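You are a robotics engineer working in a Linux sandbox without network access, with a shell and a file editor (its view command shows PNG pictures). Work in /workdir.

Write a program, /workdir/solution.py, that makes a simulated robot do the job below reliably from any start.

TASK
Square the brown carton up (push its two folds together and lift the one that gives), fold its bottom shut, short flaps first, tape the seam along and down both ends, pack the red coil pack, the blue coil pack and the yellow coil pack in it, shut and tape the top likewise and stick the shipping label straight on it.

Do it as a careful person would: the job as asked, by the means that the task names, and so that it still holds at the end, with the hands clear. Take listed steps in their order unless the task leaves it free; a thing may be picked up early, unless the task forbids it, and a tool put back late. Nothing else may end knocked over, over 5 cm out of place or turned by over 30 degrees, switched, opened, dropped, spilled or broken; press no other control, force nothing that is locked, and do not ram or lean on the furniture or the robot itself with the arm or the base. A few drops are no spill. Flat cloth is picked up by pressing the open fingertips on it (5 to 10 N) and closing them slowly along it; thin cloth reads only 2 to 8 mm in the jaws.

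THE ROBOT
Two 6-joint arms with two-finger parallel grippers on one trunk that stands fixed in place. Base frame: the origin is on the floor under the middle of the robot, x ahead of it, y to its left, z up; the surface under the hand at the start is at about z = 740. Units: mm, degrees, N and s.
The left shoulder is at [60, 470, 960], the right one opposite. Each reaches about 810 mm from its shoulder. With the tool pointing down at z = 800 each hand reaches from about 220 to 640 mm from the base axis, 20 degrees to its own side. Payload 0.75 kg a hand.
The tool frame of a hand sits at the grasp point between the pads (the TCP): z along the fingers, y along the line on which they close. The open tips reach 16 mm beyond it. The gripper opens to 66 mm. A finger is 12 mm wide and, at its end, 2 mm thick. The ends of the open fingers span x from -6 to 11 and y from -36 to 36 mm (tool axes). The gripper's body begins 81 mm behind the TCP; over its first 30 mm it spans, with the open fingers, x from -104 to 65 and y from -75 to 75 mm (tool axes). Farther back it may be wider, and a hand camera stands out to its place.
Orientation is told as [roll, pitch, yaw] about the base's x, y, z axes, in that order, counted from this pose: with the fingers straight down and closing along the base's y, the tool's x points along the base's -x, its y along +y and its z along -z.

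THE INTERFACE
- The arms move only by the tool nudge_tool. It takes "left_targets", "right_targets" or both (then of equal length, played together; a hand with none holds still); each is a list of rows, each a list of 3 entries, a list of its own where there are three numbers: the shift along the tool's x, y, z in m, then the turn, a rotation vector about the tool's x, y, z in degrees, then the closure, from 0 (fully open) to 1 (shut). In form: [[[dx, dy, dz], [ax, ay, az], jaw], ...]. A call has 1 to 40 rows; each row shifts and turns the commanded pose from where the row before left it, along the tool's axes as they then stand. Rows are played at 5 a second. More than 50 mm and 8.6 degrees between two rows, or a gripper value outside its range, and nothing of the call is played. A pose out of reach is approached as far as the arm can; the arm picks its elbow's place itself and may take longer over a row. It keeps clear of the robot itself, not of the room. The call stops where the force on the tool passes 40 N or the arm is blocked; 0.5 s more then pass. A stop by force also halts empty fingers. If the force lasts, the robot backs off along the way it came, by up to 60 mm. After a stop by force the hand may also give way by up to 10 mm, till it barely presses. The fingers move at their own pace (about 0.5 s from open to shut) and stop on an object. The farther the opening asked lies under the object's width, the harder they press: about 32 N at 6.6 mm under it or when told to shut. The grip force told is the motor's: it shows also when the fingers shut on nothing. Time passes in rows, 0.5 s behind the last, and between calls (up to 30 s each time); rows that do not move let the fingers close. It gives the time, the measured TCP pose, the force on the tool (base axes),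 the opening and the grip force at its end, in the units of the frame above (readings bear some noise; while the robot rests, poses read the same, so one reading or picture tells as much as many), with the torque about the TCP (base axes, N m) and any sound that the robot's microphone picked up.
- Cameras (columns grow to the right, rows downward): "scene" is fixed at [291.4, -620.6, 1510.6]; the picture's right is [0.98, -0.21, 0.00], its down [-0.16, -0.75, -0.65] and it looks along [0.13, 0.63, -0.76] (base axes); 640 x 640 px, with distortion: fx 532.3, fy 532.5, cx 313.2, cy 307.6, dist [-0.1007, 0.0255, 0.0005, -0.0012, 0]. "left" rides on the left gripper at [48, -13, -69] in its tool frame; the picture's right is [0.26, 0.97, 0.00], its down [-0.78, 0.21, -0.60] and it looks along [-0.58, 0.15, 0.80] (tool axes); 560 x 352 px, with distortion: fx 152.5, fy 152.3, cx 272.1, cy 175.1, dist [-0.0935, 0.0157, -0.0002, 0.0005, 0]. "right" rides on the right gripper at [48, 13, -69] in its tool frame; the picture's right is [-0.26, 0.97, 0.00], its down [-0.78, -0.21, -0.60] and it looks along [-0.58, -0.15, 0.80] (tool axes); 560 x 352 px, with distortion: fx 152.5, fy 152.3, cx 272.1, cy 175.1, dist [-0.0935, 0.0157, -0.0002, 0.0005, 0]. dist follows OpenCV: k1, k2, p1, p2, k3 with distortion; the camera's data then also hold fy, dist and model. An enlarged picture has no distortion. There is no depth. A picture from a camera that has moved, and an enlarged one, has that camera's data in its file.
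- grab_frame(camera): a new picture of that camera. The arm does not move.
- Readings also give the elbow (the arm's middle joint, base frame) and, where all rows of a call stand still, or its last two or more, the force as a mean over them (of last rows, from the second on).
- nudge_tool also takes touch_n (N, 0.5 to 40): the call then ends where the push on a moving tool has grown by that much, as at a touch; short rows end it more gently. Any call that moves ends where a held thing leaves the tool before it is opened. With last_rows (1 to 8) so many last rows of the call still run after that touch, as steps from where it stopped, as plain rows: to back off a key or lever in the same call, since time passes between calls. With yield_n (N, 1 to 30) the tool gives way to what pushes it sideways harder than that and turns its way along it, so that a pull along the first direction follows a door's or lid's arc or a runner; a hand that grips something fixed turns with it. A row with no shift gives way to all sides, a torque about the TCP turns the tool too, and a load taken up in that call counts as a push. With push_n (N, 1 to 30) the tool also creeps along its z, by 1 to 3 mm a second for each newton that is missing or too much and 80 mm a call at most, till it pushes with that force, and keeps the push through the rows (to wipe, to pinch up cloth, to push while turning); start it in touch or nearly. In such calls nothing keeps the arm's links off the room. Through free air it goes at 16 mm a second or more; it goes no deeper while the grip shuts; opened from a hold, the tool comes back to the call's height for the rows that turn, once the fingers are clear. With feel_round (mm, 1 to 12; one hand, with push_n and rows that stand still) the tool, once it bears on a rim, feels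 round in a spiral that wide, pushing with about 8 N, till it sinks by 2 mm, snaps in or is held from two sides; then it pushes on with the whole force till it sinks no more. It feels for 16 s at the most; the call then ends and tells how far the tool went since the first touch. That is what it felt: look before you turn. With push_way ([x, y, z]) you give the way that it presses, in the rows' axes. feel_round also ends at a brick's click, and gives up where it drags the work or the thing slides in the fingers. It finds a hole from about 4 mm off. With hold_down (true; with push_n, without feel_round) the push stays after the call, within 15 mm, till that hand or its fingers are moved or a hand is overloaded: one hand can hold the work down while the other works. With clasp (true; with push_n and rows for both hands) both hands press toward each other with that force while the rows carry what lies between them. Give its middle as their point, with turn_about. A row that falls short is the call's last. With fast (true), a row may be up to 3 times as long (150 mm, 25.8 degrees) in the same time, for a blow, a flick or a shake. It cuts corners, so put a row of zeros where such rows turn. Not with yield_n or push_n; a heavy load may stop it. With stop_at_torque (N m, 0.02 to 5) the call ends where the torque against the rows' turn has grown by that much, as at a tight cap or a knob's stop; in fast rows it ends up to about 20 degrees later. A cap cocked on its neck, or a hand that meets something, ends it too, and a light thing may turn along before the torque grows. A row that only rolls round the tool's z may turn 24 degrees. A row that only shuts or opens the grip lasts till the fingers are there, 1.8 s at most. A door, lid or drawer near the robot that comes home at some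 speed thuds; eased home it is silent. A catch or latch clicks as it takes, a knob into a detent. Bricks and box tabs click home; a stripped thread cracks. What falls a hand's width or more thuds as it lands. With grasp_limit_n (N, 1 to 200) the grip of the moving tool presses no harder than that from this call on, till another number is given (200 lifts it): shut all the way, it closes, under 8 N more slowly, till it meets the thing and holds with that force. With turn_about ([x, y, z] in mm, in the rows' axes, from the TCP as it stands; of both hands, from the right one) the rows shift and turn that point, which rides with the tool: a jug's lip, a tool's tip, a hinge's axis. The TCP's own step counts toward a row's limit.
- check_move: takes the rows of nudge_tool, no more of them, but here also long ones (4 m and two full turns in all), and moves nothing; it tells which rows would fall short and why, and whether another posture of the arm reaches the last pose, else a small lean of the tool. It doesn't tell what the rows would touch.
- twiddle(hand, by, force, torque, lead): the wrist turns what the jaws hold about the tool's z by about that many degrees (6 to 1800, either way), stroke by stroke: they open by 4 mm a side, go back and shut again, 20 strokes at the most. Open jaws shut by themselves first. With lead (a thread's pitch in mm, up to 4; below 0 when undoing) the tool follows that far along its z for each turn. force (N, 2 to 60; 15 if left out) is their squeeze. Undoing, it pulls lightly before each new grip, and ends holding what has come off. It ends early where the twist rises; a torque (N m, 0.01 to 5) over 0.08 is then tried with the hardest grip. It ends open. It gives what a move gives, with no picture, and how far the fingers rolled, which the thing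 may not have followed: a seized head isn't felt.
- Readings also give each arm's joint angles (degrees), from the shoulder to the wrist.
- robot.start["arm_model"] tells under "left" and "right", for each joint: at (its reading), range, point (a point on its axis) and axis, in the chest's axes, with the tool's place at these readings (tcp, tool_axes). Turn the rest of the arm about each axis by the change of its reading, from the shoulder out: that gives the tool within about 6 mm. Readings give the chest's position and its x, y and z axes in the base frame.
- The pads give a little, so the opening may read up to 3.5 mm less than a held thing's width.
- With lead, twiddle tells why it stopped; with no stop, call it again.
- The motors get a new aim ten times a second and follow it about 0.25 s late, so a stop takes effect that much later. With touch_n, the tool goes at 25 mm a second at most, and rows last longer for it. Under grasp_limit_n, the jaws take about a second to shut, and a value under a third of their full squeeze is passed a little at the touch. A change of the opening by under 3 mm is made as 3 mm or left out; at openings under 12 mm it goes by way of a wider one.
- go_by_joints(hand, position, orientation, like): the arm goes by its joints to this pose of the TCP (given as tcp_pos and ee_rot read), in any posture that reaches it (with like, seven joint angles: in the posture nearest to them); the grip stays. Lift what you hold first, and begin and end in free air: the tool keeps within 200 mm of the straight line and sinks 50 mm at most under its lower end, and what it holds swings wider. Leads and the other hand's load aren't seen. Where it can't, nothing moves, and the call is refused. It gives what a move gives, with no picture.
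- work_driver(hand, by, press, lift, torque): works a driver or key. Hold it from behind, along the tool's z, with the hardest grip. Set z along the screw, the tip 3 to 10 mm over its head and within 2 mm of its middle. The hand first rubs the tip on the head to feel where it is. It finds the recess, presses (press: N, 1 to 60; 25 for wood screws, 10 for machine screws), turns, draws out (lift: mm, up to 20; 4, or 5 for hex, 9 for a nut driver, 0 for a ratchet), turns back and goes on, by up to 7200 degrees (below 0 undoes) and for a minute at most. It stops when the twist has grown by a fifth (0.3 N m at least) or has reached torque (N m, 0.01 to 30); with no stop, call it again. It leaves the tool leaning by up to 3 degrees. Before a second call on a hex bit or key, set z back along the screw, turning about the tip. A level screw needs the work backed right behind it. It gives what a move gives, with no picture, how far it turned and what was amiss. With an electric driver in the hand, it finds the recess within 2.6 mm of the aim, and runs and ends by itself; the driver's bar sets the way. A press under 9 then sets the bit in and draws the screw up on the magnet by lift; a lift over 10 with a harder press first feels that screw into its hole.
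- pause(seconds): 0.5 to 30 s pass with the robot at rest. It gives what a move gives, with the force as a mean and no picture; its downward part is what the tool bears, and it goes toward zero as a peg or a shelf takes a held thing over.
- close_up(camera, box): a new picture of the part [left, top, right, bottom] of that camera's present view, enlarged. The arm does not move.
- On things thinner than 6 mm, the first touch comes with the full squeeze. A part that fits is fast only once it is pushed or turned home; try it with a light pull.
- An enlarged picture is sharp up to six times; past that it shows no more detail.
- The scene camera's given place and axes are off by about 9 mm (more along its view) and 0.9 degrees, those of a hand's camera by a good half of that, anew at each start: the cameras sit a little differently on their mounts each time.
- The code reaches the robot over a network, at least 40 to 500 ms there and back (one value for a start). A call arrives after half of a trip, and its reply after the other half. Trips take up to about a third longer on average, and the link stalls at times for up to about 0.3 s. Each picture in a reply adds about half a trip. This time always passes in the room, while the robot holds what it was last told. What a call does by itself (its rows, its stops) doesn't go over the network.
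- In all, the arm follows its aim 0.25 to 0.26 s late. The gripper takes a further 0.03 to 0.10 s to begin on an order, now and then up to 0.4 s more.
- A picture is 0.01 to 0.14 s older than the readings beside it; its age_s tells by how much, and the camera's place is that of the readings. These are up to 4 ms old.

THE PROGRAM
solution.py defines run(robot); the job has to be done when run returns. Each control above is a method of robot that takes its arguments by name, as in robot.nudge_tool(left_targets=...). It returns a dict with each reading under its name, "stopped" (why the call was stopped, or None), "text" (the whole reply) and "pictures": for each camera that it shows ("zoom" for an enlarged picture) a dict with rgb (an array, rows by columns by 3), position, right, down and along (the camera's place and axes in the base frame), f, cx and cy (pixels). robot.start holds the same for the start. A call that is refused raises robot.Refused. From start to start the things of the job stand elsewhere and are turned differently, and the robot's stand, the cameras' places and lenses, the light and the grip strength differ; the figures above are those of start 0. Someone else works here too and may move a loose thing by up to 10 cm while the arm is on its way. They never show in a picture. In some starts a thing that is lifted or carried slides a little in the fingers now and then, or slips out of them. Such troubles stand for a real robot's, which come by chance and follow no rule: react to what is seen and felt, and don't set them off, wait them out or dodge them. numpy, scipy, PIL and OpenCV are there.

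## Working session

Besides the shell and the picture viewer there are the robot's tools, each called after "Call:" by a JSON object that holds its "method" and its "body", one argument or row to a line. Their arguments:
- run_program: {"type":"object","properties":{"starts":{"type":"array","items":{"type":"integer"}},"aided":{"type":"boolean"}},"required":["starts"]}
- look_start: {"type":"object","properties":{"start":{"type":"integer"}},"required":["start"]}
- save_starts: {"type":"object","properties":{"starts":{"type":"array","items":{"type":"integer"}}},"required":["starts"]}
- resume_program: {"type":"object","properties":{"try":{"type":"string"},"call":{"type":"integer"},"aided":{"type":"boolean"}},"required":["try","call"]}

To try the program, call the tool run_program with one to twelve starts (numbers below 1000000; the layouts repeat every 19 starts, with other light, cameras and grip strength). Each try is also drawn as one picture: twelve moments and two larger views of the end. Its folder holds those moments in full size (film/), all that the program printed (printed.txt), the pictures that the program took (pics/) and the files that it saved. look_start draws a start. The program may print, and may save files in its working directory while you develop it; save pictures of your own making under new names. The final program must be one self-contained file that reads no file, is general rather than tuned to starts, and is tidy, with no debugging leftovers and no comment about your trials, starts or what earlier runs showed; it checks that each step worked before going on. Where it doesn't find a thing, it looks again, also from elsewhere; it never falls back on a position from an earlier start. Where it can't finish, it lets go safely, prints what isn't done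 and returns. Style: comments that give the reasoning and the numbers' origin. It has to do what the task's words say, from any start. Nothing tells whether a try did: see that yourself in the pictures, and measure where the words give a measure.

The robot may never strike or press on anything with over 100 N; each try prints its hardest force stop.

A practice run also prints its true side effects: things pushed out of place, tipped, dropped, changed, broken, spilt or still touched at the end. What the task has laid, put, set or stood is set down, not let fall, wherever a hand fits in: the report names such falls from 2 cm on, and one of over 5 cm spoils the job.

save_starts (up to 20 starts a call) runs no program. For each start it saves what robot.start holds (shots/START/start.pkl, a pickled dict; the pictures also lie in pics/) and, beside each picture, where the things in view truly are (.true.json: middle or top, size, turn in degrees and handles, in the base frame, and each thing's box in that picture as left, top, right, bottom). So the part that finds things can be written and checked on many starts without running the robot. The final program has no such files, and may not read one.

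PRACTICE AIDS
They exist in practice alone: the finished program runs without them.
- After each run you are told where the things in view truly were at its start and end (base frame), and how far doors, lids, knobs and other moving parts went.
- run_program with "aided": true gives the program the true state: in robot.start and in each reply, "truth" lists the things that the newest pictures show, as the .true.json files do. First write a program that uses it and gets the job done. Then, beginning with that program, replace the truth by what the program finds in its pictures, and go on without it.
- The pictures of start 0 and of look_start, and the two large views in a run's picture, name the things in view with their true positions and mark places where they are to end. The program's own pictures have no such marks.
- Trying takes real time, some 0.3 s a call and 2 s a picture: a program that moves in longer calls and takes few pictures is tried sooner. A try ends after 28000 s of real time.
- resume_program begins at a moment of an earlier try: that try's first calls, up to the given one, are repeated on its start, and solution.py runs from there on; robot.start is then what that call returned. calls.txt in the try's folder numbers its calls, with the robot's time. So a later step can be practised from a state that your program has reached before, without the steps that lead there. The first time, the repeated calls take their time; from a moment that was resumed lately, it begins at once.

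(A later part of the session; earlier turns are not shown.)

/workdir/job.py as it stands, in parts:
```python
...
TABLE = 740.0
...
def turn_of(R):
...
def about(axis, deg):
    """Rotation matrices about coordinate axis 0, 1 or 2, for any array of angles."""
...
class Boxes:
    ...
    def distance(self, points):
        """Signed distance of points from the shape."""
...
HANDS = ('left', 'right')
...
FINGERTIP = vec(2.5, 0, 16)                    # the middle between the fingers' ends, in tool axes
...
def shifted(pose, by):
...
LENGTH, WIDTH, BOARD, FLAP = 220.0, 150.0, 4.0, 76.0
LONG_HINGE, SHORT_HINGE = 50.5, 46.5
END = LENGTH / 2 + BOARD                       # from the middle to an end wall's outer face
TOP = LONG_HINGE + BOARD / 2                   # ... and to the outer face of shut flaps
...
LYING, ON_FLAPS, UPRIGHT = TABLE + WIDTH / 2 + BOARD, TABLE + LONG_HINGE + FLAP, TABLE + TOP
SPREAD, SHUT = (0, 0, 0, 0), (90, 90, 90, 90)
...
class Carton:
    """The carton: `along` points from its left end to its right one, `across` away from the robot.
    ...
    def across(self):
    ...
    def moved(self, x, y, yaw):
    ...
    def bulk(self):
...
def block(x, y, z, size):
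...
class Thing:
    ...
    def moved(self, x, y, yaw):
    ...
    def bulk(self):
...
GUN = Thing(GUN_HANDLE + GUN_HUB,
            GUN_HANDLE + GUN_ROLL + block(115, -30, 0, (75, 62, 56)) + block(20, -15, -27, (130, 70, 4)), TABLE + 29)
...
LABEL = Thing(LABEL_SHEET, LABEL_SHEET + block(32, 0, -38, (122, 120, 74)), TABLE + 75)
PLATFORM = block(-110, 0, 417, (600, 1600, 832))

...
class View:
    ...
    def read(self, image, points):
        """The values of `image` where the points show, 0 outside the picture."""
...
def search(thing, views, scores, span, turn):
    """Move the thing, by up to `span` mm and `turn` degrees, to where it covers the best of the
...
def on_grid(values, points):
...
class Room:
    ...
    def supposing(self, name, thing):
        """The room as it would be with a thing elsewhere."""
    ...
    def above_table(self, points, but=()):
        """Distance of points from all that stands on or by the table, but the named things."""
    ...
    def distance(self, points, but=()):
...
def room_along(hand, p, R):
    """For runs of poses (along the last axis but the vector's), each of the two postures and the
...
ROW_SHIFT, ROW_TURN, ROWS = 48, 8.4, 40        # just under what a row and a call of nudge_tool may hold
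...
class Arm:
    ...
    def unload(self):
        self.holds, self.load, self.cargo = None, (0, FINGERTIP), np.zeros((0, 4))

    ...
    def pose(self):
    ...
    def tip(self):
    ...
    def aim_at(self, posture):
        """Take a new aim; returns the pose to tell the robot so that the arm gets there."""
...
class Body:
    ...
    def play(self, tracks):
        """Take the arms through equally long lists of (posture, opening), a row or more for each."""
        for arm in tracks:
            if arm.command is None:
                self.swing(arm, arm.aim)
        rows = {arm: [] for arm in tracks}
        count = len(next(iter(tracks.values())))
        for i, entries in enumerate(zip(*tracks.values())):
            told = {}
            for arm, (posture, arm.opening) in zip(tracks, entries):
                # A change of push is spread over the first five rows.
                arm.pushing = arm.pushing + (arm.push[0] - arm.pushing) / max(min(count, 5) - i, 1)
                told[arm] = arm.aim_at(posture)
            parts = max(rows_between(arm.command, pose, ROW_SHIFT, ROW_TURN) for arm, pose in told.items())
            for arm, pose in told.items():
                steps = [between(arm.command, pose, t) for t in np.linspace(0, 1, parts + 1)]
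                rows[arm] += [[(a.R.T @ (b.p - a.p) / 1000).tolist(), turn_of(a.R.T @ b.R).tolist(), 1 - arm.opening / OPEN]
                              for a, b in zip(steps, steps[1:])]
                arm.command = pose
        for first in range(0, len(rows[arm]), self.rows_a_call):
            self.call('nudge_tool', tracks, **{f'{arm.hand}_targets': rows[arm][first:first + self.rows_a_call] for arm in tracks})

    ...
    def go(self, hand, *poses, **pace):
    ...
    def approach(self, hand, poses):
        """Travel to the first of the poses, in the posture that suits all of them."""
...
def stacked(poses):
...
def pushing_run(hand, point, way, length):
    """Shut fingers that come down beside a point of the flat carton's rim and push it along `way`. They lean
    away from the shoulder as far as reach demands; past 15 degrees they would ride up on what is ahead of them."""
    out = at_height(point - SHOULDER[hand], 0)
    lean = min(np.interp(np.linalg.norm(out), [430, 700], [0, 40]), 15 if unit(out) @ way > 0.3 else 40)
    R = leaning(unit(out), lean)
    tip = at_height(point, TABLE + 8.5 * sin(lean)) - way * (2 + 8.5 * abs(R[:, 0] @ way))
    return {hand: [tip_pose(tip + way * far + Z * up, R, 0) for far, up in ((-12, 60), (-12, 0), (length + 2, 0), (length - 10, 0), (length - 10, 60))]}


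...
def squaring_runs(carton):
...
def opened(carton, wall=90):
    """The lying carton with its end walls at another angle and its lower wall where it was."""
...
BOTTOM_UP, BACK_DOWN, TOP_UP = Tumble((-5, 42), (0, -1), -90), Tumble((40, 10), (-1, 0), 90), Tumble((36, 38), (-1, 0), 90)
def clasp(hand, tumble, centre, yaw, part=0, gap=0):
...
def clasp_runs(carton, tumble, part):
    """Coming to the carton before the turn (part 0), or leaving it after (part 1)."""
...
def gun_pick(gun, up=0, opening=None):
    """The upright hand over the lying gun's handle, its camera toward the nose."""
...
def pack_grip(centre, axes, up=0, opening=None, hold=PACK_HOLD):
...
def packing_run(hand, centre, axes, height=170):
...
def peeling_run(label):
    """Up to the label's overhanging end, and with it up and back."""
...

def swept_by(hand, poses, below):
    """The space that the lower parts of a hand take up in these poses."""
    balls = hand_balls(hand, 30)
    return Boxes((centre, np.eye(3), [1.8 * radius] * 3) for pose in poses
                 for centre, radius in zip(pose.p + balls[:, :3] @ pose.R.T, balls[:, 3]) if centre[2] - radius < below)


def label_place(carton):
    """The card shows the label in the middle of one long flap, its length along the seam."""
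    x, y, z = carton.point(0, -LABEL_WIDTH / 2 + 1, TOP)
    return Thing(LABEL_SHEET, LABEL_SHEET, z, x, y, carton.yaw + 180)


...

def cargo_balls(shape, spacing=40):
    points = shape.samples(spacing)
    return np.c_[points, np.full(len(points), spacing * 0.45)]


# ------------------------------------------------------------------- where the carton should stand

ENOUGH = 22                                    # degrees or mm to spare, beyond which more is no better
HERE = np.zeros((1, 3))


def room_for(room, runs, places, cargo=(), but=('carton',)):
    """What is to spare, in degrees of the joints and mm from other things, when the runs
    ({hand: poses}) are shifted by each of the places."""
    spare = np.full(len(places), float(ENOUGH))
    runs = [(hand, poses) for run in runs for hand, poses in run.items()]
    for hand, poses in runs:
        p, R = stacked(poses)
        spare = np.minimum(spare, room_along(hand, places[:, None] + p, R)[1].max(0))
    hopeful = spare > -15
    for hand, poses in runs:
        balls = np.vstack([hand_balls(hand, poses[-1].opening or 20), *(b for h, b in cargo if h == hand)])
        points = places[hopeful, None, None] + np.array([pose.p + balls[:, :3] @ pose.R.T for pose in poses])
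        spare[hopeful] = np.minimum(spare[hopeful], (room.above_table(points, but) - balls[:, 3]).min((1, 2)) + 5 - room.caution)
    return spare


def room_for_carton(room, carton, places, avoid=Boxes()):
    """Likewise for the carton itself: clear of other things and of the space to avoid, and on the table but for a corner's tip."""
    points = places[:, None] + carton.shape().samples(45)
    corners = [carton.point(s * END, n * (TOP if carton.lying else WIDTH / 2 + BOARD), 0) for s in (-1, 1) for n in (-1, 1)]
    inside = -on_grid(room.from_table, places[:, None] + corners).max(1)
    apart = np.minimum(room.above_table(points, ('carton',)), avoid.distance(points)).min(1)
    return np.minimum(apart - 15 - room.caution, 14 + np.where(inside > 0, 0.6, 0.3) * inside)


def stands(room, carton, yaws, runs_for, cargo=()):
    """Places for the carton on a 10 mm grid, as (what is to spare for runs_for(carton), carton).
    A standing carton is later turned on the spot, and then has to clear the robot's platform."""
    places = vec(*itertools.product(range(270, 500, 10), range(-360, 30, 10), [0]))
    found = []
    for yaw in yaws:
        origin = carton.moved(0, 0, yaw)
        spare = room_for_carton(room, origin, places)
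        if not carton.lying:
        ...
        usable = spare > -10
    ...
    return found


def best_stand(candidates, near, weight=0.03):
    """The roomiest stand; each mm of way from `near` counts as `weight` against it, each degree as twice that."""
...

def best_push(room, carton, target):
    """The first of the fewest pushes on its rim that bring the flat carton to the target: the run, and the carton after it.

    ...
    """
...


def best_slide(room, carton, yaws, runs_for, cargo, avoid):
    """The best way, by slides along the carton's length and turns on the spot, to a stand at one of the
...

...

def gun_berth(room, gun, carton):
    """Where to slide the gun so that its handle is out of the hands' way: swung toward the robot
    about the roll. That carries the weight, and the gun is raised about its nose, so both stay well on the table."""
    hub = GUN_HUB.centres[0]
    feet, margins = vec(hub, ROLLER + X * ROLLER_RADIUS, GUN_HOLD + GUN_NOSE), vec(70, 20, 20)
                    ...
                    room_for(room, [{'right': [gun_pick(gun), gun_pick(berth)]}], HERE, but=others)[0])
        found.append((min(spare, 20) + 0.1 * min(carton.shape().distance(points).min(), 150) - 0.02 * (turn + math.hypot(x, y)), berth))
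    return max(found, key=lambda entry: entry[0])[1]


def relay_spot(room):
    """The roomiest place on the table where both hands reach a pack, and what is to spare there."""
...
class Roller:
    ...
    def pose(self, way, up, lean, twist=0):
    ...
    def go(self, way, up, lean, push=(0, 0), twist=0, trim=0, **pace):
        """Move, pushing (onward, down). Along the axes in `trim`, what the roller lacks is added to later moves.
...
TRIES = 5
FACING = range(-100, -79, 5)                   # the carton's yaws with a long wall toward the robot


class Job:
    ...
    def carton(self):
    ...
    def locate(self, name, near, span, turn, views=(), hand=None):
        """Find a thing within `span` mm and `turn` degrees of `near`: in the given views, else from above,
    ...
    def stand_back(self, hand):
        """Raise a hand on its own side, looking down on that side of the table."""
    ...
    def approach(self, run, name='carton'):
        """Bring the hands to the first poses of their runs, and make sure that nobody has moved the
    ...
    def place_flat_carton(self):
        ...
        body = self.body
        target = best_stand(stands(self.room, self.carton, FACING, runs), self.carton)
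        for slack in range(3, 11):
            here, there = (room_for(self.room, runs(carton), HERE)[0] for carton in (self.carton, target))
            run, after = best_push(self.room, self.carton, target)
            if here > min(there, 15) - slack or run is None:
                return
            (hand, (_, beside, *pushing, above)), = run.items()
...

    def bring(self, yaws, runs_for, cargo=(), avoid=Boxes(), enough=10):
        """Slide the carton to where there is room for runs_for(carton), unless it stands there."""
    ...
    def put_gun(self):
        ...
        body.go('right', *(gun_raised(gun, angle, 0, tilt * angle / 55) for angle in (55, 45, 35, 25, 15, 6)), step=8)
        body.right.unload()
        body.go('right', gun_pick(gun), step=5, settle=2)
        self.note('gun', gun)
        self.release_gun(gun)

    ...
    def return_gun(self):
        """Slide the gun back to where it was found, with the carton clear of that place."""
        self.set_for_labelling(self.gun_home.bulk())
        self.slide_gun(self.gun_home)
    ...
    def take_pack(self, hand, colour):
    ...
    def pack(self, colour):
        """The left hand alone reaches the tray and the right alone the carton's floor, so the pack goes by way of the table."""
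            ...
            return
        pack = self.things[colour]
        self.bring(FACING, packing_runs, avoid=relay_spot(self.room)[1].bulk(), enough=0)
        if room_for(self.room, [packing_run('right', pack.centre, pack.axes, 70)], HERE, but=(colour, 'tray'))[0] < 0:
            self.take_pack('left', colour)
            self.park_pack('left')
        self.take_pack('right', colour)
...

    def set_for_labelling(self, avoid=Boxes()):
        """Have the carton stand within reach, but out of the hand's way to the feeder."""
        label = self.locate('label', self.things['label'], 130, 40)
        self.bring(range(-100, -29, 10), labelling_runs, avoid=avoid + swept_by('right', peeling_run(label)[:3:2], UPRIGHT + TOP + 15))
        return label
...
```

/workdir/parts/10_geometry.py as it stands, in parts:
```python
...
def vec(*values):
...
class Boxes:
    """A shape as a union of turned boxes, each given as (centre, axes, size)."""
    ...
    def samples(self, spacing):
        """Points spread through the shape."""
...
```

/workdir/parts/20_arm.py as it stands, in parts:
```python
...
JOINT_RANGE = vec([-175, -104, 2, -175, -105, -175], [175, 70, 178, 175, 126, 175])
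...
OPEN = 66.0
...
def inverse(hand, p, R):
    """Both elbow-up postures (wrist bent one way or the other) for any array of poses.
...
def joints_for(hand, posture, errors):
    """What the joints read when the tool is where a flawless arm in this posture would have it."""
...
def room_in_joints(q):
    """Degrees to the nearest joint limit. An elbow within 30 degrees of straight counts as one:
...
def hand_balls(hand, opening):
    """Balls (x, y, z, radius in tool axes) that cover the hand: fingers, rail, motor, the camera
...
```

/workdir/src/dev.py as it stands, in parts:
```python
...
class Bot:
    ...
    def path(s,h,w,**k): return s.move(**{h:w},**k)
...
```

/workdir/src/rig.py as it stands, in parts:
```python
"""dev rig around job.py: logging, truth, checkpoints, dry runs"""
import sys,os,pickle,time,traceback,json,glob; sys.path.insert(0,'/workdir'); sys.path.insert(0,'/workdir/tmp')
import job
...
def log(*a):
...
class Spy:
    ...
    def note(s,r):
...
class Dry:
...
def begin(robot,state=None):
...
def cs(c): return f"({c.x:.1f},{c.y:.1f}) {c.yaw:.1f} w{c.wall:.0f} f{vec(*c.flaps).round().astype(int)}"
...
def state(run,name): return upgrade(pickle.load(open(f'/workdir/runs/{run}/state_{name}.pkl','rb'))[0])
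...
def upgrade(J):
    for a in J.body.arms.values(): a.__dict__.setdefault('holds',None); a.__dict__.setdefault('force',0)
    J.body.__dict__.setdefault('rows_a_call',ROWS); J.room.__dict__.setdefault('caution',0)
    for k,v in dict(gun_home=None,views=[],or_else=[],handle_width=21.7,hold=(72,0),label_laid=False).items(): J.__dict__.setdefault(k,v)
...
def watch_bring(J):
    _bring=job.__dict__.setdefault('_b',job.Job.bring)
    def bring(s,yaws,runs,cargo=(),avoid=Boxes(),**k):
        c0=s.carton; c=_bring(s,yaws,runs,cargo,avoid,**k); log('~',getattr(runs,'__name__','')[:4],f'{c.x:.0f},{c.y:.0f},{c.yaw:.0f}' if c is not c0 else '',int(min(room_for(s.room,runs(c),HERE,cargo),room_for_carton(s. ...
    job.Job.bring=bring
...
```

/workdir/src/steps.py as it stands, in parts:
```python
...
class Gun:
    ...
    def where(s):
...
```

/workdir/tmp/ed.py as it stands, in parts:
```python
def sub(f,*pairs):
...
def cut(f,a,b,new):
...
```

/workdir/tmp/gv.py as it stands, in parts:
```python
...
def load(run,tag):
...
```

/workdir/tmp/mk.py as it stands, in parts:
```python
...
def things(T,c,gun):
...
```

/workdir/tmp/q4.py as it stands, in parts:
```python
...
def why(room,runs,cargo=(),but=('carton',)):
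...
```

```bash
cd /workdir && cp -r parts tmp/parts_111 && cat tmp/ed.py && grep -n "def hand_balls" -B22 -A22 parts/20_arm.py | cut -c1-170; grep -n "def room_in_joints" -A6 parts/20_arm.py; grep -n "def joints_for" -A10 parts/*.py; cat > tmp/r2.py <<'E'
import sys; sys.path.insert(0,'/workdir/src')
from rig import *
from q4 import why
J=state('111_start3012','s15'); g=J.things['gun']; print(g.x,g.y,g.yaw,why(J.room,[{'right':[gun_pick(g,opening=OPEN)]}],but=('gun',)))
a=J.body.right
for gg in (g,g.moved(338,-565,-41),state('111_start3012','s2').things['gun']):
    q=inverse('right',*gun_pick(gg)[:2]); q=q[np.argmax(room_in_joints(q))]; a.aim=q; a.opening=OPEN; told=a.aim_at(q); b=hand_balls('right',OPEN)
    print(round(gg.x),round(gg.y),round(gg.yaw),'true',(PLATFORM.distance(gun_pick(gg).p+b[:,:3]@gun_pick(gg).R.T)-b[:,3]).min().round(),'told',(PLATFORM.distance(told.p+b[:,:3]@told.R.T)-b[:,3]).min().round())
J=state('111_start3020','s7'); c=J.carton.moved(332.6,-144.5,-84.8)
def runs(carton): return [clasp_runs(carton, BACK_DOWN, 1), clasp_runs(carton, TOP_UP, 0)]
t=best_stand(stands(J.room, Carton(0,0,0,flaps=SHUT), (-90, -80), runs), c); print(cs(t),why(J.room,runs(t)))
for h,poses in runs(t)[0].items():
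    q,r=room_along(h,*stacked(poses)); q=q[r.argmax()]; print(h,q.round(),np.array([joints_for(h,x,J.body.arms[h].errors) for x in q]).round()[2])
print(JOINT_RANGE)
E
python3 tmp/r2.py
```

```text
def sub(f,*pairs):
    f='/workdir/parts/'+[n for n in __import__('os').listdir('/workdir/parts') if n.startswith(f)][0]; s=open(f).read()
    for a,b in pairs:
        assert s.count(a)==1,(f,a,s.count(a)); s=s.replace(a,b)
    open(f,'w').write(s)
def cut(f,a,b,new):
    f='/workdir/parts/'+[n for n in __import__('os').listdir('/workdir/parts') if n.startswith(f)][0]; s=open(f).read()
    assert s.count(a)==1,(f,a,s.count(a)); i=s.index(a); j=s.index(b,i+1) if b else len(s); open(f,'w').write(s[:i]+new+s[j:])
86-
87-def room_in_joints(q):
88-    """Degrees to the nearest joint limit. An elbow within 30 degrees of straight counts as one:
89-    there the joints' friction reads as so much force that the robot stops itself."""
90-    return np.minimum(np.minimum(q - JOINT_RANGE[0], JOINT_RANGE[1] - q).min(-1), q[..., 2] - ELBOW_OFFSET - 30)
91-
92-
93-def joint_torques(hand, chain, point, force):
94-    """N m that the joints must give for the arm to exert `force` at `point`."""
95-    pivots = np.array([SHOULDER[hand]] * 2 + [chain.elbow] + [chain.wrist] * 3)
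96-    return (chain.axes * np.cross((point - pivots) / 1000, force)).sum(1)
97-
98-
99-def own_weight_torques(hand, chain):
100-    """N m that carry the arm itself: three links of about 0.8 kg each."""
101-    links = ((2, SHOULDER[hand] + (chain.elbow - SHOULDER[hand]) * 0.7, 7.8),
102-             (3, chain.elbow + (chain.wrist - chain.elbow) * 0.55, 7.4),
103-             (6, chain.wrist + chain.R @ vec(-8, 0, 85), 7.8))
104-    return sum(joint_torques(hand, chain, centre, Z * weight) * (np.arange(6) < joints)
105-               for joints, centre, weight in links)
106-
107-
108:def hand_balls(hand, opening):
109-    """Balls (x, y, z, radius in tool axes) that cover the hand: fingers, rail, motor, the camera
110-    on its +x side and the bracket on its -x side."""
111-    balls = [(0, 0, -103, 30), (0, 0, -140, 38), (0, 0, -190, 42), (50, 13 * SIDE[hand], -77, 19), (-50, 0, -118, 17), (-90, 0, -116, 30)]
112-    for side in (-1, 1):
113-        y = opening / 2
114-        balls += [(2.5, side * (y + 1), 8, 9), (2.5, side * (y + 4), -12, 11), (0, side * (y + 6), -38, 18)]
115-        balls += [(x, side * out, z, radius) for x in (-10, 10) for out, z, radius in ((y + 14, -66, 17), (64, -91, 16), (34, -96, 20))]
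116-    return vec(*balls)
117-
118-
119-def arm_balls(hand, q, tool_balls):
120-    """Centres and radii of balls over the arm and whatever rides on the tool, for any array of postures."""
121-    chain = forward(hand, q)
122-    on_tool = chain.p[..., None, :] + tool_balls[:, :3] @ np.swapaxes(chain.R, -1, -2)
123-    along = np.linspace(0, 0.8, 5)[:, None]
124-    on_forearm = chain.elbow[..., None, :] * (1 - along) + chain.wrist[..., None, :] * along
125-    return np.concatenate([on_tool, on_forearm], -2), np.r_[tool_balls[:, 3], [42] * len(along)]
126-
127-
87:def room_in_joints(q):
88-    """Degrees to the nearest joint limit. An elbow within 30 degrees of straight counts as one:
89-    there the joints' friction reads as so much force that the robot stops itself."""
90-    return np.minimum(np.minimum(q - JOINT_RANGE[0], JOINT_RANGE[1] - q).min(-1), q[..., 2] - ELBOW_OFFSET - 30)
91-
92-
93-def joint_torques(hand, chain, point, force):
parts/20_arm.py:80:def joints_for(hand, posture, errors):
parts/20_arm.py-81-    """What the joints read when the tool is where a flawless arm in this posture would have it."""
parts/20_arm.py-82-    p, R = forward(hand, posture)[:2]
parts/20_arm.py-83-    back = turned(-errors[9:])
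parts/20_arm.py-84-    return nearest_posture(hand, SHOULDER[hand] + back @ (p - SHOULDER[hand] - errors[6:9]), back @ R, posture) - errors[:6]
parts/20_arm.py-85-
parts/20_arm.py-86-
parts/20_arm.py-87-def room_in_joints(q):
parts/20_arm.py-88-    """Degrees to the nearest joint limit. An elbow within 30 degrees of straight counts as one:
parts/20_arm.py-89-    there the joints' friction reads as so much force that the robot stops itself."""
parts/20_arm.py-90-    return np.minimum(np.minimum(q - JOINT_RANGE[0], JOINT_RANGE[1] - q).min(-1), q[..., 2] - ELBOW_OFFSET - 30)
337.79258646708604 -565.5535846775759 -41.22396891266236 ['19 rjoint p0 q5 w24', '21 r fixed p0 b5', '94 r carton p0 b10']
338 -566 -41 true 24.0 told 27.0
338 -565 -41 true 25.0 told 27.0
348 -563 -42 true 34.0 told 34.0
(300.0,-90.0) -90.0 w90 f[90 90 90 90] ['22 rjoint p3 q4 w81', '25 ljoint p2 q1 w64', '25 l yellow p1 b22']
left [[ 42.  22. 129. -54. -65.  23.]
 [ 43.  35. 127. -50. -71.  14.]
 [ 45.  36. 124. -49. -69.  15.]
 [ 39.  25. 117. -65. -66.  79.]] [ 45.  35. 124. -46. -71.  12.]
right [[  7.  14. 146. -86. -81.  19.]
 [  9.  31. 144. -81. -82.   5.]
 [ 13.  31. 143. -78. -82.   6.]
 [ 10.  16. 135. -88. -83.  75.]] [ 12.  31. 144. -79. -83.   3.]
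[[-175. -104.    2. -175. -105. -175.]
 [ 175.   70.  178.  175.  126.  175.]]
```

```bash
cd /workdir && cat > tmp/e1.py <<'E'
import sys; sys.path.insert(0,'/workdir/tmp')
from ed import *
sub('30',("PLATFORM = block(-110, 0, 417, (600, 1600, 832))","# The platform's top is at 833; the robot refuses to bring a hand down to it, so 12 mm are added.\nPLATFORM = block(-110, 0, 423, (600, 1600, 844))"))
cut('70','def swept_by(','def label_place','')
sub('70',("""def cargo_balls(shape, spacing=40):
    points = shape.samples(spacing)
    return np.c_[points, np.full(len(points), spacing * 0.45)]
""",'''def cargo_balls(shape, spacing=40):
    points = shape.samples(spacing)
    return np.c_[points, np.full(len(points), spacing * 0.45)]


def swept_by(run, cargo=()):
    """Balls that cover the hands, and what they carry, in all the poses of a run."""
    return np.vstack([np.c_[pose.p + balls[:, :3] @ pose.R.T, balls[:, 3]] for hand, poses in run.items() for pose in poses
                      for balls in (hand_balls(hand, poses[-1].opening or 20), *(b for h, b in cargo if h == hand))])
'''),
("HERE = np.zeros((1, 3))\n","HERE, NO_BALLS = np.zeros((1, 3)), np.zeros((0, 4))\n"))
cut('70','def room_for(','def stands(','''def room_for(room, runs, places, cargo=(), but=('carton',)):
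    """What is to spare, in degrees of the joints and mm from other things, when the runs
    ({hand: poses}) are shifted by each of the places."""
    spare = np.full(len(places), float(ENOUGH))
    for run in runs:
        for hand, poses in run.items():
            p, R = stacked(poses)
            spare = np.minimum(spare, room_along(hand, places[:, None] + p, R)[1].max(0))
    hopeful = spare > -15
    for run in runs:
        balls = swept_by(run, cargo)
        apart = room.above_table(places[hopeful, None] + balls[:, :3], but) - balls[:, 3]
        spare[hopeful] = np.minimum(spare[hopeful], apart.min(1) + 5 - room.caution)
    return spare


def room_for_carton(room, carton, places, avoid=NO_BALLS):
    """Likewise for the carton itself: clear of other things and of the balls to avoid, and on the table but for a corner's tip."""
    shape = carton.shape()
    corners = [carton.point(s * END, n * (TOP if carton.lying else WIDTH / 2 + BOARD), 0) for s in (-1, 1) for n in (-1, 1)]
    inside = -on_grid(room.from_table, places[:, None] + corners).max(1)
    apart = np.minimum(room.above_table(places[:, None] + shape.samples(45), ('carton',)).min(1) - 15,
                       (shape.distance(avoid[:, :3] - places[:, None]) - avoid[:, 3]).min(1, initial=ENOUGH))
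    return np.minimum(apart - room.caution, 14 + np.where(inside > 0, 0.6, 0.3) * inside)


''')
cut('70','def best_push(','def best_slide(','''def best_push(room, carton, runs_for):
    """The first of the pushes on its rim that best win the flat carton room for runs_for(carton).
    Returns what will be to spare after them all, the first one's run, and the carton after that.

    Friction is spread over a radius of about 110 mm, so a push that passes the middle at `lever`
    turns the carton by lever / (110^2 + lever^2) radians a mm. A degree counts as 2.5 mm.
    """
    rim = [(carton.point(side * (LENGTH + WIDTH + BOARD) / 2, at, 0), -side * carton.along) for side in (-1, 1) for at in (-95, 0, 95)]
    rim += [(carton.point(at, side * (LONG_HINGE + FLAP), 0), -side * carton.across) for side in (-1, 1) for at in (-150, -80, 0, 80, 150)]
    pushes, effects = [], []
    for point, way in rim:
        spare, hand = max((room_for(room, [pushing_run(hand, point, way, 40)], HERE)[0], hand) for hand in HANDS)
        if spare > 3:
            lever = np.cross(point - carton.centre, way)[2]
            pushes.append((hand, point, way))
            effects.append(vec(*way[:2] * 110 ** 2, math.degrees(lever)) / (110 ** 2 + lever ** 2))
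    now, worth = vec(carton.x, carton.y, carton.yaw), vec(1, 1, 2.5)
    places = vec(*itertools.product(range(-120, 121, 10), range(-120, 121, 10), [0]))
    plans = []
    for yaw in (carton.yaw, *FACING) if pushes else ():
        origin = replace(carton, yaw=yaw)
        spares = np.minimum(room_for(room, runs_for(origin), places), room_for_carton(room, origin, places) + 8)
        for place, spare in zip(places + Z * (yaw - carton.yaw), spares):
            # Some places cannot be reached, as the platform or the feeder bars a side. A tenth of the pushes' length counts as a miss, too.
            lengths, miss = nnls(np.vstack([(effects * worth).T, np.full(len(pushes), 0.1)]), np.r_[place * worth, 0])
            plans.append((spare - 0.6 * miss, spare, lengths))
    _, spare, lengths = max(plans, key=lambda plan: plan[0], default=(0, 0, np.zeros(0)))
    for most, i in itertools.product((70, 30), np.argsort(-lengths)[:3]):
        length = min(lengths[i], most)
        run, after = pushing_run(*pushes[i], length), carton.moved(*now + effects[i] * length)
        if length > 6 and room_for(room, [run], HERE)[0] > -5 and room_for_carton(room, after, HERE)[0] > 3:
            return spare, run, after
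    return spare, None, carton


''')
sub('70',("(-12, 0), (length + 2, 0), (length - 10, 0)","(-12, 0), (length + 4, 0), (length - 10, 0)"),
("ENOUGH = 22 ","FACING = range(-100, -79, 5)                   # the carton's yaws with a long wall toward the robot\nENOUGH = 22 "),
("""        found.append((min(spare, 20) + 0.1 * min(carton.shape().distance(points).min(), 150) - 0.02 * (turn + math.hypot(x, y)), berth))
""","""        if spare > -15:
            squaring = room_for(room.supposing('gun', berth), squaring_runs(carton), np.outer(range(-60, 61, 10), carton.along)).max()
            aside = min(carton.shape().distance(points).min(), 150)
            found.append((min(spare + 6, squaring) + 0.06 * aside - 0.02 * (turn + math.hypot(x, y)), berth))
"""),
("    return max(found, key=lambda entry: entry[0])[1]\n","    return max(found, key=lambda entry: entry[0], default=(0, gun))[1]\n"),
("""    about the roll. That carries the weight, and the gun is raised about its nose, so both stay well on the table.\"\"\"""",
 """    about the roll. That carries the weight, and the gun is raised about its nose, so both stay well on the table.
    The flat carton can always be pushed along its length, but not always across.\"\"\""""))
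sub('80',("FACING = range(-100, -79, 5)                   # the carton's yaws with a long wall toward the robot\n",""),
("""        target = best_stand(stands(self.room, self.carton, FACING, runs), self.carton)
        for slack in range(3, 11):
            here, there = (room_for(self.room, runs(carton), HERE)[0] for carton in (self.carton, target))
            run, after = best_push(self.room, self.carton, target)
            if here > min(there, 15) - slack or run is None:
""","""        for slack in range(3, 11):
            there, run, after = best_push(self.room, self.carton, runs)
            if run is None or room_for(self.room, runs(self.carton), HERE)[0] > min(there, 16) - slack:
"""),
("cargo=(), avoid=Boxes(), enough=10","cargo=(), avoid=NO_BALLS, enough=10"),
("self.set_for_labelling(self.gun_home.bulk())","self.set_for_labelling(cargo_balls(self.gun_home.bulk()))"),
("def set_for_labelling(self, avoid=Boxes()):","def set_for_labelling(self, avoid=NO_BALLS):"),
("avoid=avoid + swept_by('right', peeling_run(label)[:3:2], UPRIGHT + TOP + 15))","avoid=np.vstack([avoid, swept_by({'right': peeling_run(label)}) + vec(0, 0, 0, 10)]))"),
("""        body.right.unload()
        body.go('right', gun_pick(gun), step=5, settle=2)
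        self.note('gun', gun)
""","""        body.right.unload()
        body.go('right', gun_pick(self.note('gun', gun), 2), step=5, settle=2)
"""),
("""        pack = self.things[colour]
        self.bring(FACING, packing_runs, avoid=relay_spot(self.room)[1].bulk(), enough=0)
        if room_for(self.room, [packing_run('right', pack.centre, pack.axes, 70)], HERE, but=(colour, 'tray'))[0] < 0:
            self.take_pack('left', colour)
""","""        pack = self.locate(colour, self.things[colour], 130, 40)
        direct = room_for(self.room, [packing_run('right', pack.centre, pack.axes, 70)], HERE, but=(colour, 'tray', 'carton'))[0] > 0
        ways = [swept_by(packing_run('right', at.centre, at.axes, 70)) for at in ([pack] if direct else [pack, relay_spot(self.room)[1]])]
        self.bring(FACING, packing_runs, avoid=np.vstack(ways), enough=0)
        if not direct:
            self.take_pack('left', colour)
"""))
sub('60',("None, (0, FINGERTIP), np.zeros((0, 4))","None, (0, FINGERTIP), np.zeros((0, 4))"))
E
python3 tmp/e1.py && ./build.sh && grep -n "def distance" -A14 parts/10_geometry.py | head -30; cat > tmp/r3.py <<'E'
import sys; sys.path.insert(0,'/workdir/src')
from rig import *
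from q4 import why
def runs(carton): return [*squaring_runs(carton), clasp_runs(opened(carton), BOTTOM_UP, 0)]
done={}
for f in sorted(glob.glob('/workdir/runs/1*/state_s2.pkl'),reverse=True):
    r=f.split('/')[3]; k=int(r.split('start')[1])%19
    if k in done or not os.path.exists(f.replace('s2','s1')) or k%2!=int(sys.argv[1]): continue
    done[k]=r; J=state(r,'s1'); old=state(r,'s2').things['gun']; J.room.fixed=PLATFORM+Boxes(list(zip(J.room.fixed.centres,J.room.fixed.axes,J.room.fixed.halves*2))[1:]) if hasattr(J.room.fixed,'halves') else J.room.fixed
    t=time.time(); g=J.things['gun']; b=gun_berth(J.room,g,J.carton); J.note('gun',b); c=J.carton; t1=time.time()-t; seq=[]
    for slack in range(3,11):
        there,run,after=best_push(J.room,c,runs)
        if run is None or room_for(J.room,runs(c),HERE)[0]>min(there,16)-slack: break
        c=after; seq.append(f'{c.x:.0f},{c.y:.0f},{c.yaw:.0f}')
    print(k,f'gun {g.x:.0f},{g.y:.0f},{g.yaw:.0f} old {old.x:.0f},{old.y:.0f},{old.yaw:.0f} new {b.x:.0f},{b.y:.0f},{b.yaw:.0f} | {J.carton.x:.0f},{J.carton.y:.0f},{J.carton.yaw:.0f}',seq,f'{there:.0f}',why(J.room,runs(c))[:2],f'{t1:.0f}s {time.time()-t:.0f}s',flush=True)
E
grep -n "class Boxes" -A12 parts/10_geometry.py
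```

```text
120:    def distance(self, points):
121-        """Signed distance of points from the shape."""
122-        nearest = np.full(points.shape[:-1], np.inf)
123-        for centre, axes, half in zip(self.centres, self.axes, self.halves):
124-            out = np.abs((points - centre) @ axes) - half
125-            nearest = np.minimum(nearest, np.sqrt((np.maximum(out, 0) ** 2).sum(-1)) + np.minimum(out.max(-1), 0))
126-        return nearest
127-
128-    def miss(self, origins, directions):
129-        """By how much each line misses the shape: 0 on its outline, below 0 within it.
130-
131-        A line and a box can be parted only along the line's cross product with an edge of the box.
132-        """
133-        d = directions @ self.axes
134-        moment = np.abs(np.cross((origins - self.centres[:, None]) @ self.axes, d))
105:class Boxes:
106-    """A shape as a union of turned boxes, each given as (centre, axes, size)."""
107-
108-    def __init__(self, boxes=()):
109-        self.boxes = list(boxes)
110-        self.centres = np.array([b[0] for b in self.boxes], float).reshape(-1, 3)
111-        self.axes = np.array([b[1] for b in self.boxes], float).reshape(-1, 3, 3)
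112-        self.halves = np.array([b[2] for b in self.boxes], float).reshape(-1, 3) / 2
113-
114-    def __add__(self, other):
115-        return Boxes(self.boxes + other.boxes)
116-
117-    def placed(self, p, R):
```

```bash
cd /workdir && python3 - <<'E'
s=open('src/rig.py').read()
s=s.replace("    J.body.__dict__.setdefault('rows_a_call',ROWS);","    J.room.fixed=PLATFORM+Boxes(J.room.fixed.boxes[1:]); J.body.__dict__.setdefault('rows_a_call',ROWS);")
s=s.replace("def bring(s,yaws,runs,cargo=(),avoid=Boxes(),**k)","def bring(s,yaws,runs,cargo=(),avoid=NO_BALLS,**k)")
open('src/rig.py','w').write(s)
s=open('tmp/r3.py').read()
import re
s=s.replace("; J.room.fixed=PLATFORM+Boxes(list(zip(J.room.fixed.centres,J.room.fixed.axes,J.room.fixed.halves*2))[1:]) if hasattr(J.room.fixed,'halves') else J.room.fixed","")
open('tmp/r3.py','w').write(s)
E
export OMP_NUM_THREADS=1; (python3 tmp/r3.py 0 > tmp/o0 2>&1 & python3 tmp/r3.py 1 > tmp/o1 2>&1; wait); cat tmp/o0 tmp/o1 | sort -n
```

```text
0 gun 373,-511,-104 old 361,-547,-56 new 364,-545,-54 | 373,-175,-88 ['373,-185,-88'] 18 ['18 rjoint p3 q4 w82', '20 l yellow p2 b3'] 2s 8s
1 gun 396,-506,-98 old 343,-545,-49 new 349,-543,-48 | 383,-147,-102 ['374,-191,-102'] 19 ['14 ljoint p1 q1 w46', '15 r gun p1 b3'] 1s 6s
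2 gun 397,-577,-97 old 349,-595,-47 new 330,-614,-47 | 426,-210,-84 ['405,-212,-76'] 18 ['13 l yellow p2 b3', '18 ljoint p1 q1 w23'] 1s 7s
3 gun 380,-530,-104 old 347,-567,-55 new 331,-544,-54 | 415,-158,-113 ['393,-148,-95', '389,-188,-77', '395,-216,-77'] 19 ['18 ljoint p1 q1 w23', '24 rjoint p2 q5 w90'] 1s 11s
4 gun 301,-505,-90 old 312,-525,-79 new 275,-527,-80 | 320,-150,-90 ['320,-189,-90'] 16 ['16 l yellow p2 b3', '19 rjoint p3 q4 w82'] 1s 7s
5 gun 355,-565,-89 old 353,-603,-50 new 334,-600,-49 | 425,-216,-82 [] 20 ['15 ljoint p1 q1 w31', '25 rjoint p8 q1 w54'] 1s 4s
6 gun 441,-605,-102 old 476,-624,-102 new 412,-620,-52 | 436,-160,-80 ['441,-185,-80', '411,-190,-80'] 20 ['20 ljoint p1 q1 w25', '22 rjoint p8 q1 w54'] 1s 8s
7 gun 400,-550,-89 old 360,-587,-49 new 355,-591,-39 | 416,-194,-90 ['392,-195,-80', '396,-222,-80'] 19 ['17 l yellow p2 b3', '18 ljoint p1 q1 w26'] 1s 9s
8 gun 387,-454,-102 old 339,-510,-52 new 339,-529,-52 | 414,-135,-108 ['395,-191,-108', '362,-180,-95'] 20 ['20 rjoint p8 q1 w37', '22 ljoint p1 q1 w35'] 1s 8s
9 gun 356,-542,-99 old 313,-544,-89 new 328,-558,-49 | 373,-166,-106 ['370,-178,-100'] 22 ['13 rjoint p8 q1 w34', '18 ljoint p1 q1 w42'] 1s 6s
10 gun 333,-544,-81 old 348,-563,-42 new 354,-562,-41 | 333,-153,-99 [] 20 ['15 rjoint p8 q5 w32', '24 rjoint p1 q4 w77'] 1s 4s
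11 gun 397,-532,-91 old 358,-550,-52 new 336,-547,-51 | 387,-182,-84 [] 19 ['19 rjoint p1 q5 w84', '20 l yellow p2 b3'] 1s 4s
12 gun 364,-548,-91 old 355,-570,-42 new 359,-587,-41 | 384,-201,-99 ['361,-197,-90'] 21 ['18 rjoint p3 q4 w82', '19 l red p2 b3'] 1s 7s
13 gun 328,-515,-96 old 357,-536,-48 new 310,-543,-66 | 403,-116,-97 ['394,-185,-97', '363,-181,-97'] 21 ['14 l yellow p2 b3', '18 rjoint p8 q1 w36'] 1s 8s
14 gun 473,-621,-85 old 398,-649,-54 new 450,-643,-35 | 447,-254,-104 ['403,-243,-87', '385,-244,-80'] 17 ['13 l yellow p2 b21', '16 ljoint p1 q1 w27'] 1s 8s
15 gun 350,-506,-90 old 345,-544,-52 new 349,-540,-50 | 370,-151,-90 ['370,-180,-90'] 20 ['15 l yellow p2 b3', '20 rjoint p3 q4 w81'] 1s 7s
16 gun 350,-456,-90 old 346,-493,-51 new 345,-517,-40 | 370,-101,-90 ['370,-160,-90'] 21 ['13 rjoint p8 q1 w40', '21 rjoint p3 q4 w80'] 1s 6s
17 gun 346,-508,-90 old 359,-544,-52 new 361,-568,-40 | 368,-154,-90 ['367,-183,-90'] 21 ['16 l yellow p2 b3', '19 rjoint p3 q4 w81'] 1s 7s
18 gun 347,-451,-89 old 342,-490,-51 new 343,-511,-39 | 364,-95,-90 ['364,-163,-90'] 21 ['15 r gun p1 b3', '16 rjoint p8 q1 w40'] 1s 6s
```

```bash
cd /workdir && cat > solution.py <<'E'
import sys; sys.path.insert(0,'/workdir/src')
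from rig import *
import re
def run(robot):
    J=begin(robot); b=J.body; P=block(-110, 0, 417, (600, 1600, 832))
    def probe(tag,hand,pose_at,xs,opening=OPEN):
        J.room.from_clutter[:]=1e3
        first=shifted(pose_at(xs[0]),Z*150); b.approach(hand,[first]); a=b.arms[hand]
        cur=a.command; rows=[]
        for x in xs:
            p=pose_at(x); rows.append([(cur.R.T@(p.p-cur.p)/1000).tolist(),turn_of(cur.R.T@p.R).tolist(),0]); cur=p
        t=robot.check_move(**{hand+'_targets':rows})['text']; m=re.search(r'row (\d+)',t); i=int(m.group(1))-1 if m else len(xs)-1
        p=pose_at(xs[i]); B=hand_balls(hand,opening); d=P.distance(p.p+B[:,:3]@p.R.T)-B[:,3]
        log(tag,'x',xs[i],'ball',d.argmin(),d.min().round(),'|',t[:150].replace('\n',' '))
    xs=list(range(400,203,-5))
    for yaw in (-100,-80,-60,-40): probe(f'gun {yaw}','right',lambda x: gun_pick(GUN.moved(x,-540,yaw)),xs)
    for h in HANDS:
        probe('clasp down '+h,h,lambda x: clasp(h,BACK_DOWN,vec(x,-90,LYING),-90,1),xs)
        probe('clasp back '+h,h,lambda x: clasp(h,TOP_UP,vec(x,-90,LYING),-90,0),xs)
        for yaw in (0,15): probe(f'pack {yaw} '+h,h,lambda x: pack_grip(vec(x,30,TABLE+22),about(2,yaw)),xs)
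        J.stand_back(h)
E
```

```text
(no output)
```

Call:
{"method": "run_program", "body": {
  "starts": [4]
}}

```text
start 4: the program ran to its end; ended at 66 s after 32 calls; force stops 0; side effects: none; picture: runs/112_start4/film.png
truly, at the start (base frame, mm): brown carton middle [319.0, -75.0, 742.0], turned -90.0 degrees; red coil pack middle [311.0, 320.0, 766.0], turned -86.0 degrees; brown carton inside top [274.0, -75.0, 818.0], turned -90.0 degrees; blue coil pack middle [314.0, 232.0, 766.0], turned -89.0 degrees; yellow coil pack middle [317.0, 144.0, 766.0], turned -86.0 degrees; shipping label middle [533.0, -285.0, 815.0], turned -90.0 degrees; brown carton left wall middle [319.0, -40.0, 748.0], turned to 2.0 degrees (shut 90.0, open 0.0); brown carton left top flap middle [404.0, -40.0, 748.0], turned to 0.0 degrees (shut 90.0, open 0.0); brown carton front top flap middle [408.0, -75.0, 742.0], turned to 0.0 degrees (shut 90.0, open 0.0); grey pack tray middle [314.0, 232.0, 747.0], turned -88.0 degrees; brown carton left bottom flap middle [234.0, -40.0, 748.0], turned to 0.0 degrees (shut 90.0, open 0.0); brown carton back wall middle [319.0, -225.0, 751.0], turned to 178.0 degrees (shut 90.0, open 0.0); brown carton front bottom flap middle [230.0, -75.0, 742.0], turned to 0.0 degrees (shut 90.0, open 0.0); brown carton back top flap middle [408.0, -225.0, 751.0], turned to 0.0 degrees (shut 90.0, open 0.0); brown carton back bottom flap middle [230.0, -225.0, 751.0], turned to 0.0 degrees (shut 90.0, open 0.0); blue work shirt middle [525.0, 338.0, 784.0], its own corners (two of the hem, then the upper outer ends) [[433.0, 330.0, 743.0], [536.0, 356.0, 742.0], [445.0, 214.0, 752.0], [458.0, 397.0, 741.0]], the middle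 of its top edge [634.0, 307.0, 745.0], 12% lying open
truly, at the end (base frame, mm): brown carton middle [319.0, -75.0, 742.0], turned -90.0 degrees; red coil pack middle [311.0, 320.0, 766.0], turned -86.0 degrees; brown carton inside top [274.0, -75.0, 818.0], turned -90.0 degrees; blue coil pack middle [314.0, 232.0, 766.0], turned -89.0 degrees; yellow coil pack middle [317.0, 144.0, 766.0], turned -86.0 degrees; shipping label middle [533.0, -285.0, 815.0], turned -90.0 degrees; blue work shirt middle [525.0, 338.0, 784.0], its own corners (two of the hem, then the upper outer ends) [[433.0, 330.0, 743.0], [536.0, 356.0, 742.0], [445.0, 214.0, 752.0], [458.0, 397.0, 741.0]], the middle of its top edge [634.0, 307.0, 745.0], 12% lying open; brown carton back top flap middle [408.0, -225.0, 751.0], turned to 0.0 degrees (shut 90.0, open 0.0); label feeder middle [559.0, -285.0, 777.0], turned -90.0 degrees; brown carton back wall middle [319.0, -225.0, 751.0], turned to 178.0 degrees (shut 90.0, open 0.0); grey pack tray middle [314.0, 232.0, 747.0], turned -88.0 degrees; red tape gun middle [300.0, -504.0, 769.0], turned -90.0 degrees; brown carton back bottom flap middle [230.0, -225.0, 751.0], turned to 0.0 degrees (shut 90.0, open 0.0); grey work shirt middle [538.0, -571.0, 786.0], its own corners (two of the hem, then the upper outer ends) [[633.0, -613.0, 742.0], [604.0, -595.0, 741.0], [635.0, -531.0, 770.0], [633.0, -544.0, 744.0]], the middle of its top edge [480.0, -549.0, 820.0], 12% lying open; brown carton front top flap middle [408.0, -75.0, 742.0], turned to 0.0 degrees (shut 90.0, open 0.0); brown carton left top flap middle [404.0, -40.0, 748.0], turned to 0.0 degrees (shut 90.0, open 0.0)
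truly, parts that move: brown carton left wall turns from 90 (shut) to 0 (open) degrees: 2 at the start, 2 to 2 on the way, 2 at the end; brown carton left top flap turns from 90 (shut) to 0 (open) degrees: 0 at the start, 0 to 0 on the way, 0 at the end; brown carton front top flap turns from 90 (shut) to 0 (open) degrees: 0 at the start, 0 to 0 on the way, 0 at the end; brown carton left bottom flap turns from 90 (shut) to 0 (open) degrees: 0 at the start, 0 to 0 on the way, 0 at the end; brown carton back wall turns from 90 (shut) to 0 (open) degrees: 178 at the start, 178 to 178 on the way, 178 at the end; brown carton front bottom flap turns from 90 (shut) to 0 (open) degrees: 0 at the start, 0 to 0 on the way, 0 at the end; brown carton back top flap turns from 90 (shut) to 0 (open) degrees: 0 at the start, 0 to 0 on the way, 0 at the end; brown carton back bottom flap turns from 90 (shut) to 0 (open) degrees: 0 at the start, 0 to 0 on the way, 0 at the end
```

```bash
cd /workdir && cut -c1-200 runs/112_start4/log.txt
```

```text
gun -100 x 240 ball 17 -11.0 | right hand would fall short: row 33, 34, 35, 36, 37, 38, 39, 40 (row 33: the arm would meet the robot's body; short by 7.0 mm and 0.0 degrees; no clea
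gun -80 x 270 ball 17 -7.0 | right hand would fall short: row 27, 28, 29, 30, 31, 32, 33, 34, 35, 36, 37, 38, 39, 40 (row 27: the arm would meet the robot's body; short by 5.0 mm 
gun -60 x 290 ball 18 -7.0 | right hand would fall short: row 23, 24, 25, 26, 27, 28, 29, 30, 31, 32, 33, 34, 35, 36, 37, 38, 39, 40 (row 23: the arm would meet the robot's body; 
gun -40 x 320 ball 18 7.0 | right hand would fall short: row 17, 18, 19, 20, 21, 22, 23, 24, 25, 26, 27, 28, 29, 30, 31, 32, 33, 34, 35, 36, 37, 38, 39, 40 (row 17: the arm would
clasp down left x 210 ball 3 -22.0 | left hand would fall short: row 39, 40 (row 39: the arm would meet the robot's body; short by 4.0 mm and 0.0 degrees; no clear posture reaches the las
clasp back left x 205 ball 3 21.0 | every row is in reach
pack 0 left x 245 ball 3 -20.0 | left hand would fall short: row 32, 33, 34, 35, 36, 37, 38, 39, 40 (row 32: the arm would meet the robot's body; short by 3.0 mm and 0.0 degrees; no c
pack 15 left x 240 ball 3 -19.0 | left hand would fall short: row 33, 34, 35, 36, 37, 38, 39, 40 (row 33: the arm would meet the robot's body; short by 5.0 mm and 0.0 degrees; no clear
clasp down right x 285 ball 22 22.0 | right hand would fall short: row 24, 25, 26, 27, 28, 29, 30, 31, 32, 33, 34, 35, 36, 37, 38, 39, 40 (row 24: joint 6 at its end (1 is at the shoulder)
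clasp back right x 205 ball 3 21.0 | every row is in reach
pack 0 right x 240 ball 3 -23.0 | right hand would fall short: row 33, 34, 35, 36, 37, 38, 39, 40 (row 33: the arm would meet the robot's body; short by 7.0 mm and 0.0 degrees; no clea
pack 15 right x 245 ball 3 -21.0 | right hand would fall short: row 32, 33, 34, 35, 36, 37, 38, 39, 40 (row 32: the arm would meet the robot's body; short by 6.0 mm and 0.0 degrees; no 
```

```bash
cd /workdir && cat > tmp/r4.py <<'E'
import sys; sys.path.insert(0,'/workdir/src')
from rig import *
for x in (330,300,290,285,270):
    p=clasp('right',BACK_DOWN,vec(x,-90,LYING),-90,1); print(x,inverse('right',p.p,p.R).round())
s=pickle.load(open(glob.glob('/workdir/shots/*/start.pkl')[0],'rb'))
print([j['range'] for j in s['arm_model']['right']['joints']] if 'joints' in s['arm_model']['right'] else s['arm_model']['right'])
E
python3 tmp/r4.py; grep "clasp down right" runs/112_start4/log.txt; grep -n "JOINT_RANGE =" -B3 -A3 parts/20_arm.py
```

```text
330 [[  11.   32.  137.  100.   81. -169.]
 [  11.   32.  137.  -80.  -81.   11.]]
300 [[  13.   31.  143.  102.   82. -174.]
 [  13.   31.  143.  -78.  -82.    6.]]
290 [[  13.   31.  145.  103.   82. -176.]
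 [  13.   31.  145.  -77.  -82.    4.]]
285 [[  13.   31.  146.  103.   82. -177.]
 [  13.   31.  146.  -77.  -82.    3.]]
270 [[  14.   31.  149.  104.   83. -180.]
 [  14.   31.  149.  -76.  -83.    0.]]
{'at': [50.25, 7.58, 0.0, 78.16, -0.05, 94.8, 50.17], 'range': [[-175.0, 175.0], [-104.0, 70.0], [0.0, 0.0], [2.0, 178.0], [-175.0, 175.0], [-105.0, 126.0], [-175.0, 175.0]], 'point': [[60.0, -470.0, -48.1], [60.0, -470.0, 0.0], [60.0, -470.0, 0.0], [123.1, -394.2, 289.5], [250.6, -240.8, 304.4], [314.4, -164.2, 311.8], [313.8, -165.0, 207.1]], 'axis': [[0.0, 0.0, 1.0], [-0.7688, 0.6395, 0.0], [0.0, 0.0, 0.0], [-0.7688, 0.6395, 0.0], [0.6377, 0.7667, 0.0743], [-0.7688, 0.6395, -0.0008], [-0.0054, -0.0077, -1.0]], 'slides': [False, False, False, False, False, False, False], 'tcp': [313.4, -165.7, 112.1], 'tool_axes': [[-1.0, -0.0005, 0.0046], [-0.0005, 1.0, -0.0077], [-0.0046, -0.0077, -1.0]]}
clasp down right x 285 ball 22 22.0 | right hand would fall short: row 24, 25, 26, 27, 28, 29, 30, 31, 32, 33, 34, 35, 36, 37, 38, 39, 40 (row 24: joint 6 at its end (1 is at the shoulder)
6-# off the upper arm's line. The model's third joint is a dummy and is left out.
7-SHOULDER = {'left': vec(60, 470, 960), 'right': vec(60, -470, 960)}
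8-UPPER_ARM, FOREARM, HAND, ELBOW_OFFSET = 305.9, 300.0, 199.7, 11.25
9:JOINT_RANGE = vec([-175, -104, 2, -175, -105, -175], [175, 70, 178, 175, 126, 175])
10-FINGERS_DOWN = np.diag([-1.0, 1.0, -1.0])      # the tool's axes at roll = pitch = yaw = 0
11-OPEN = 66.0
12-FINGERTIP = vec(2.5, 0, 16)                    # the middle between the fingers' ends, in tool axes
```

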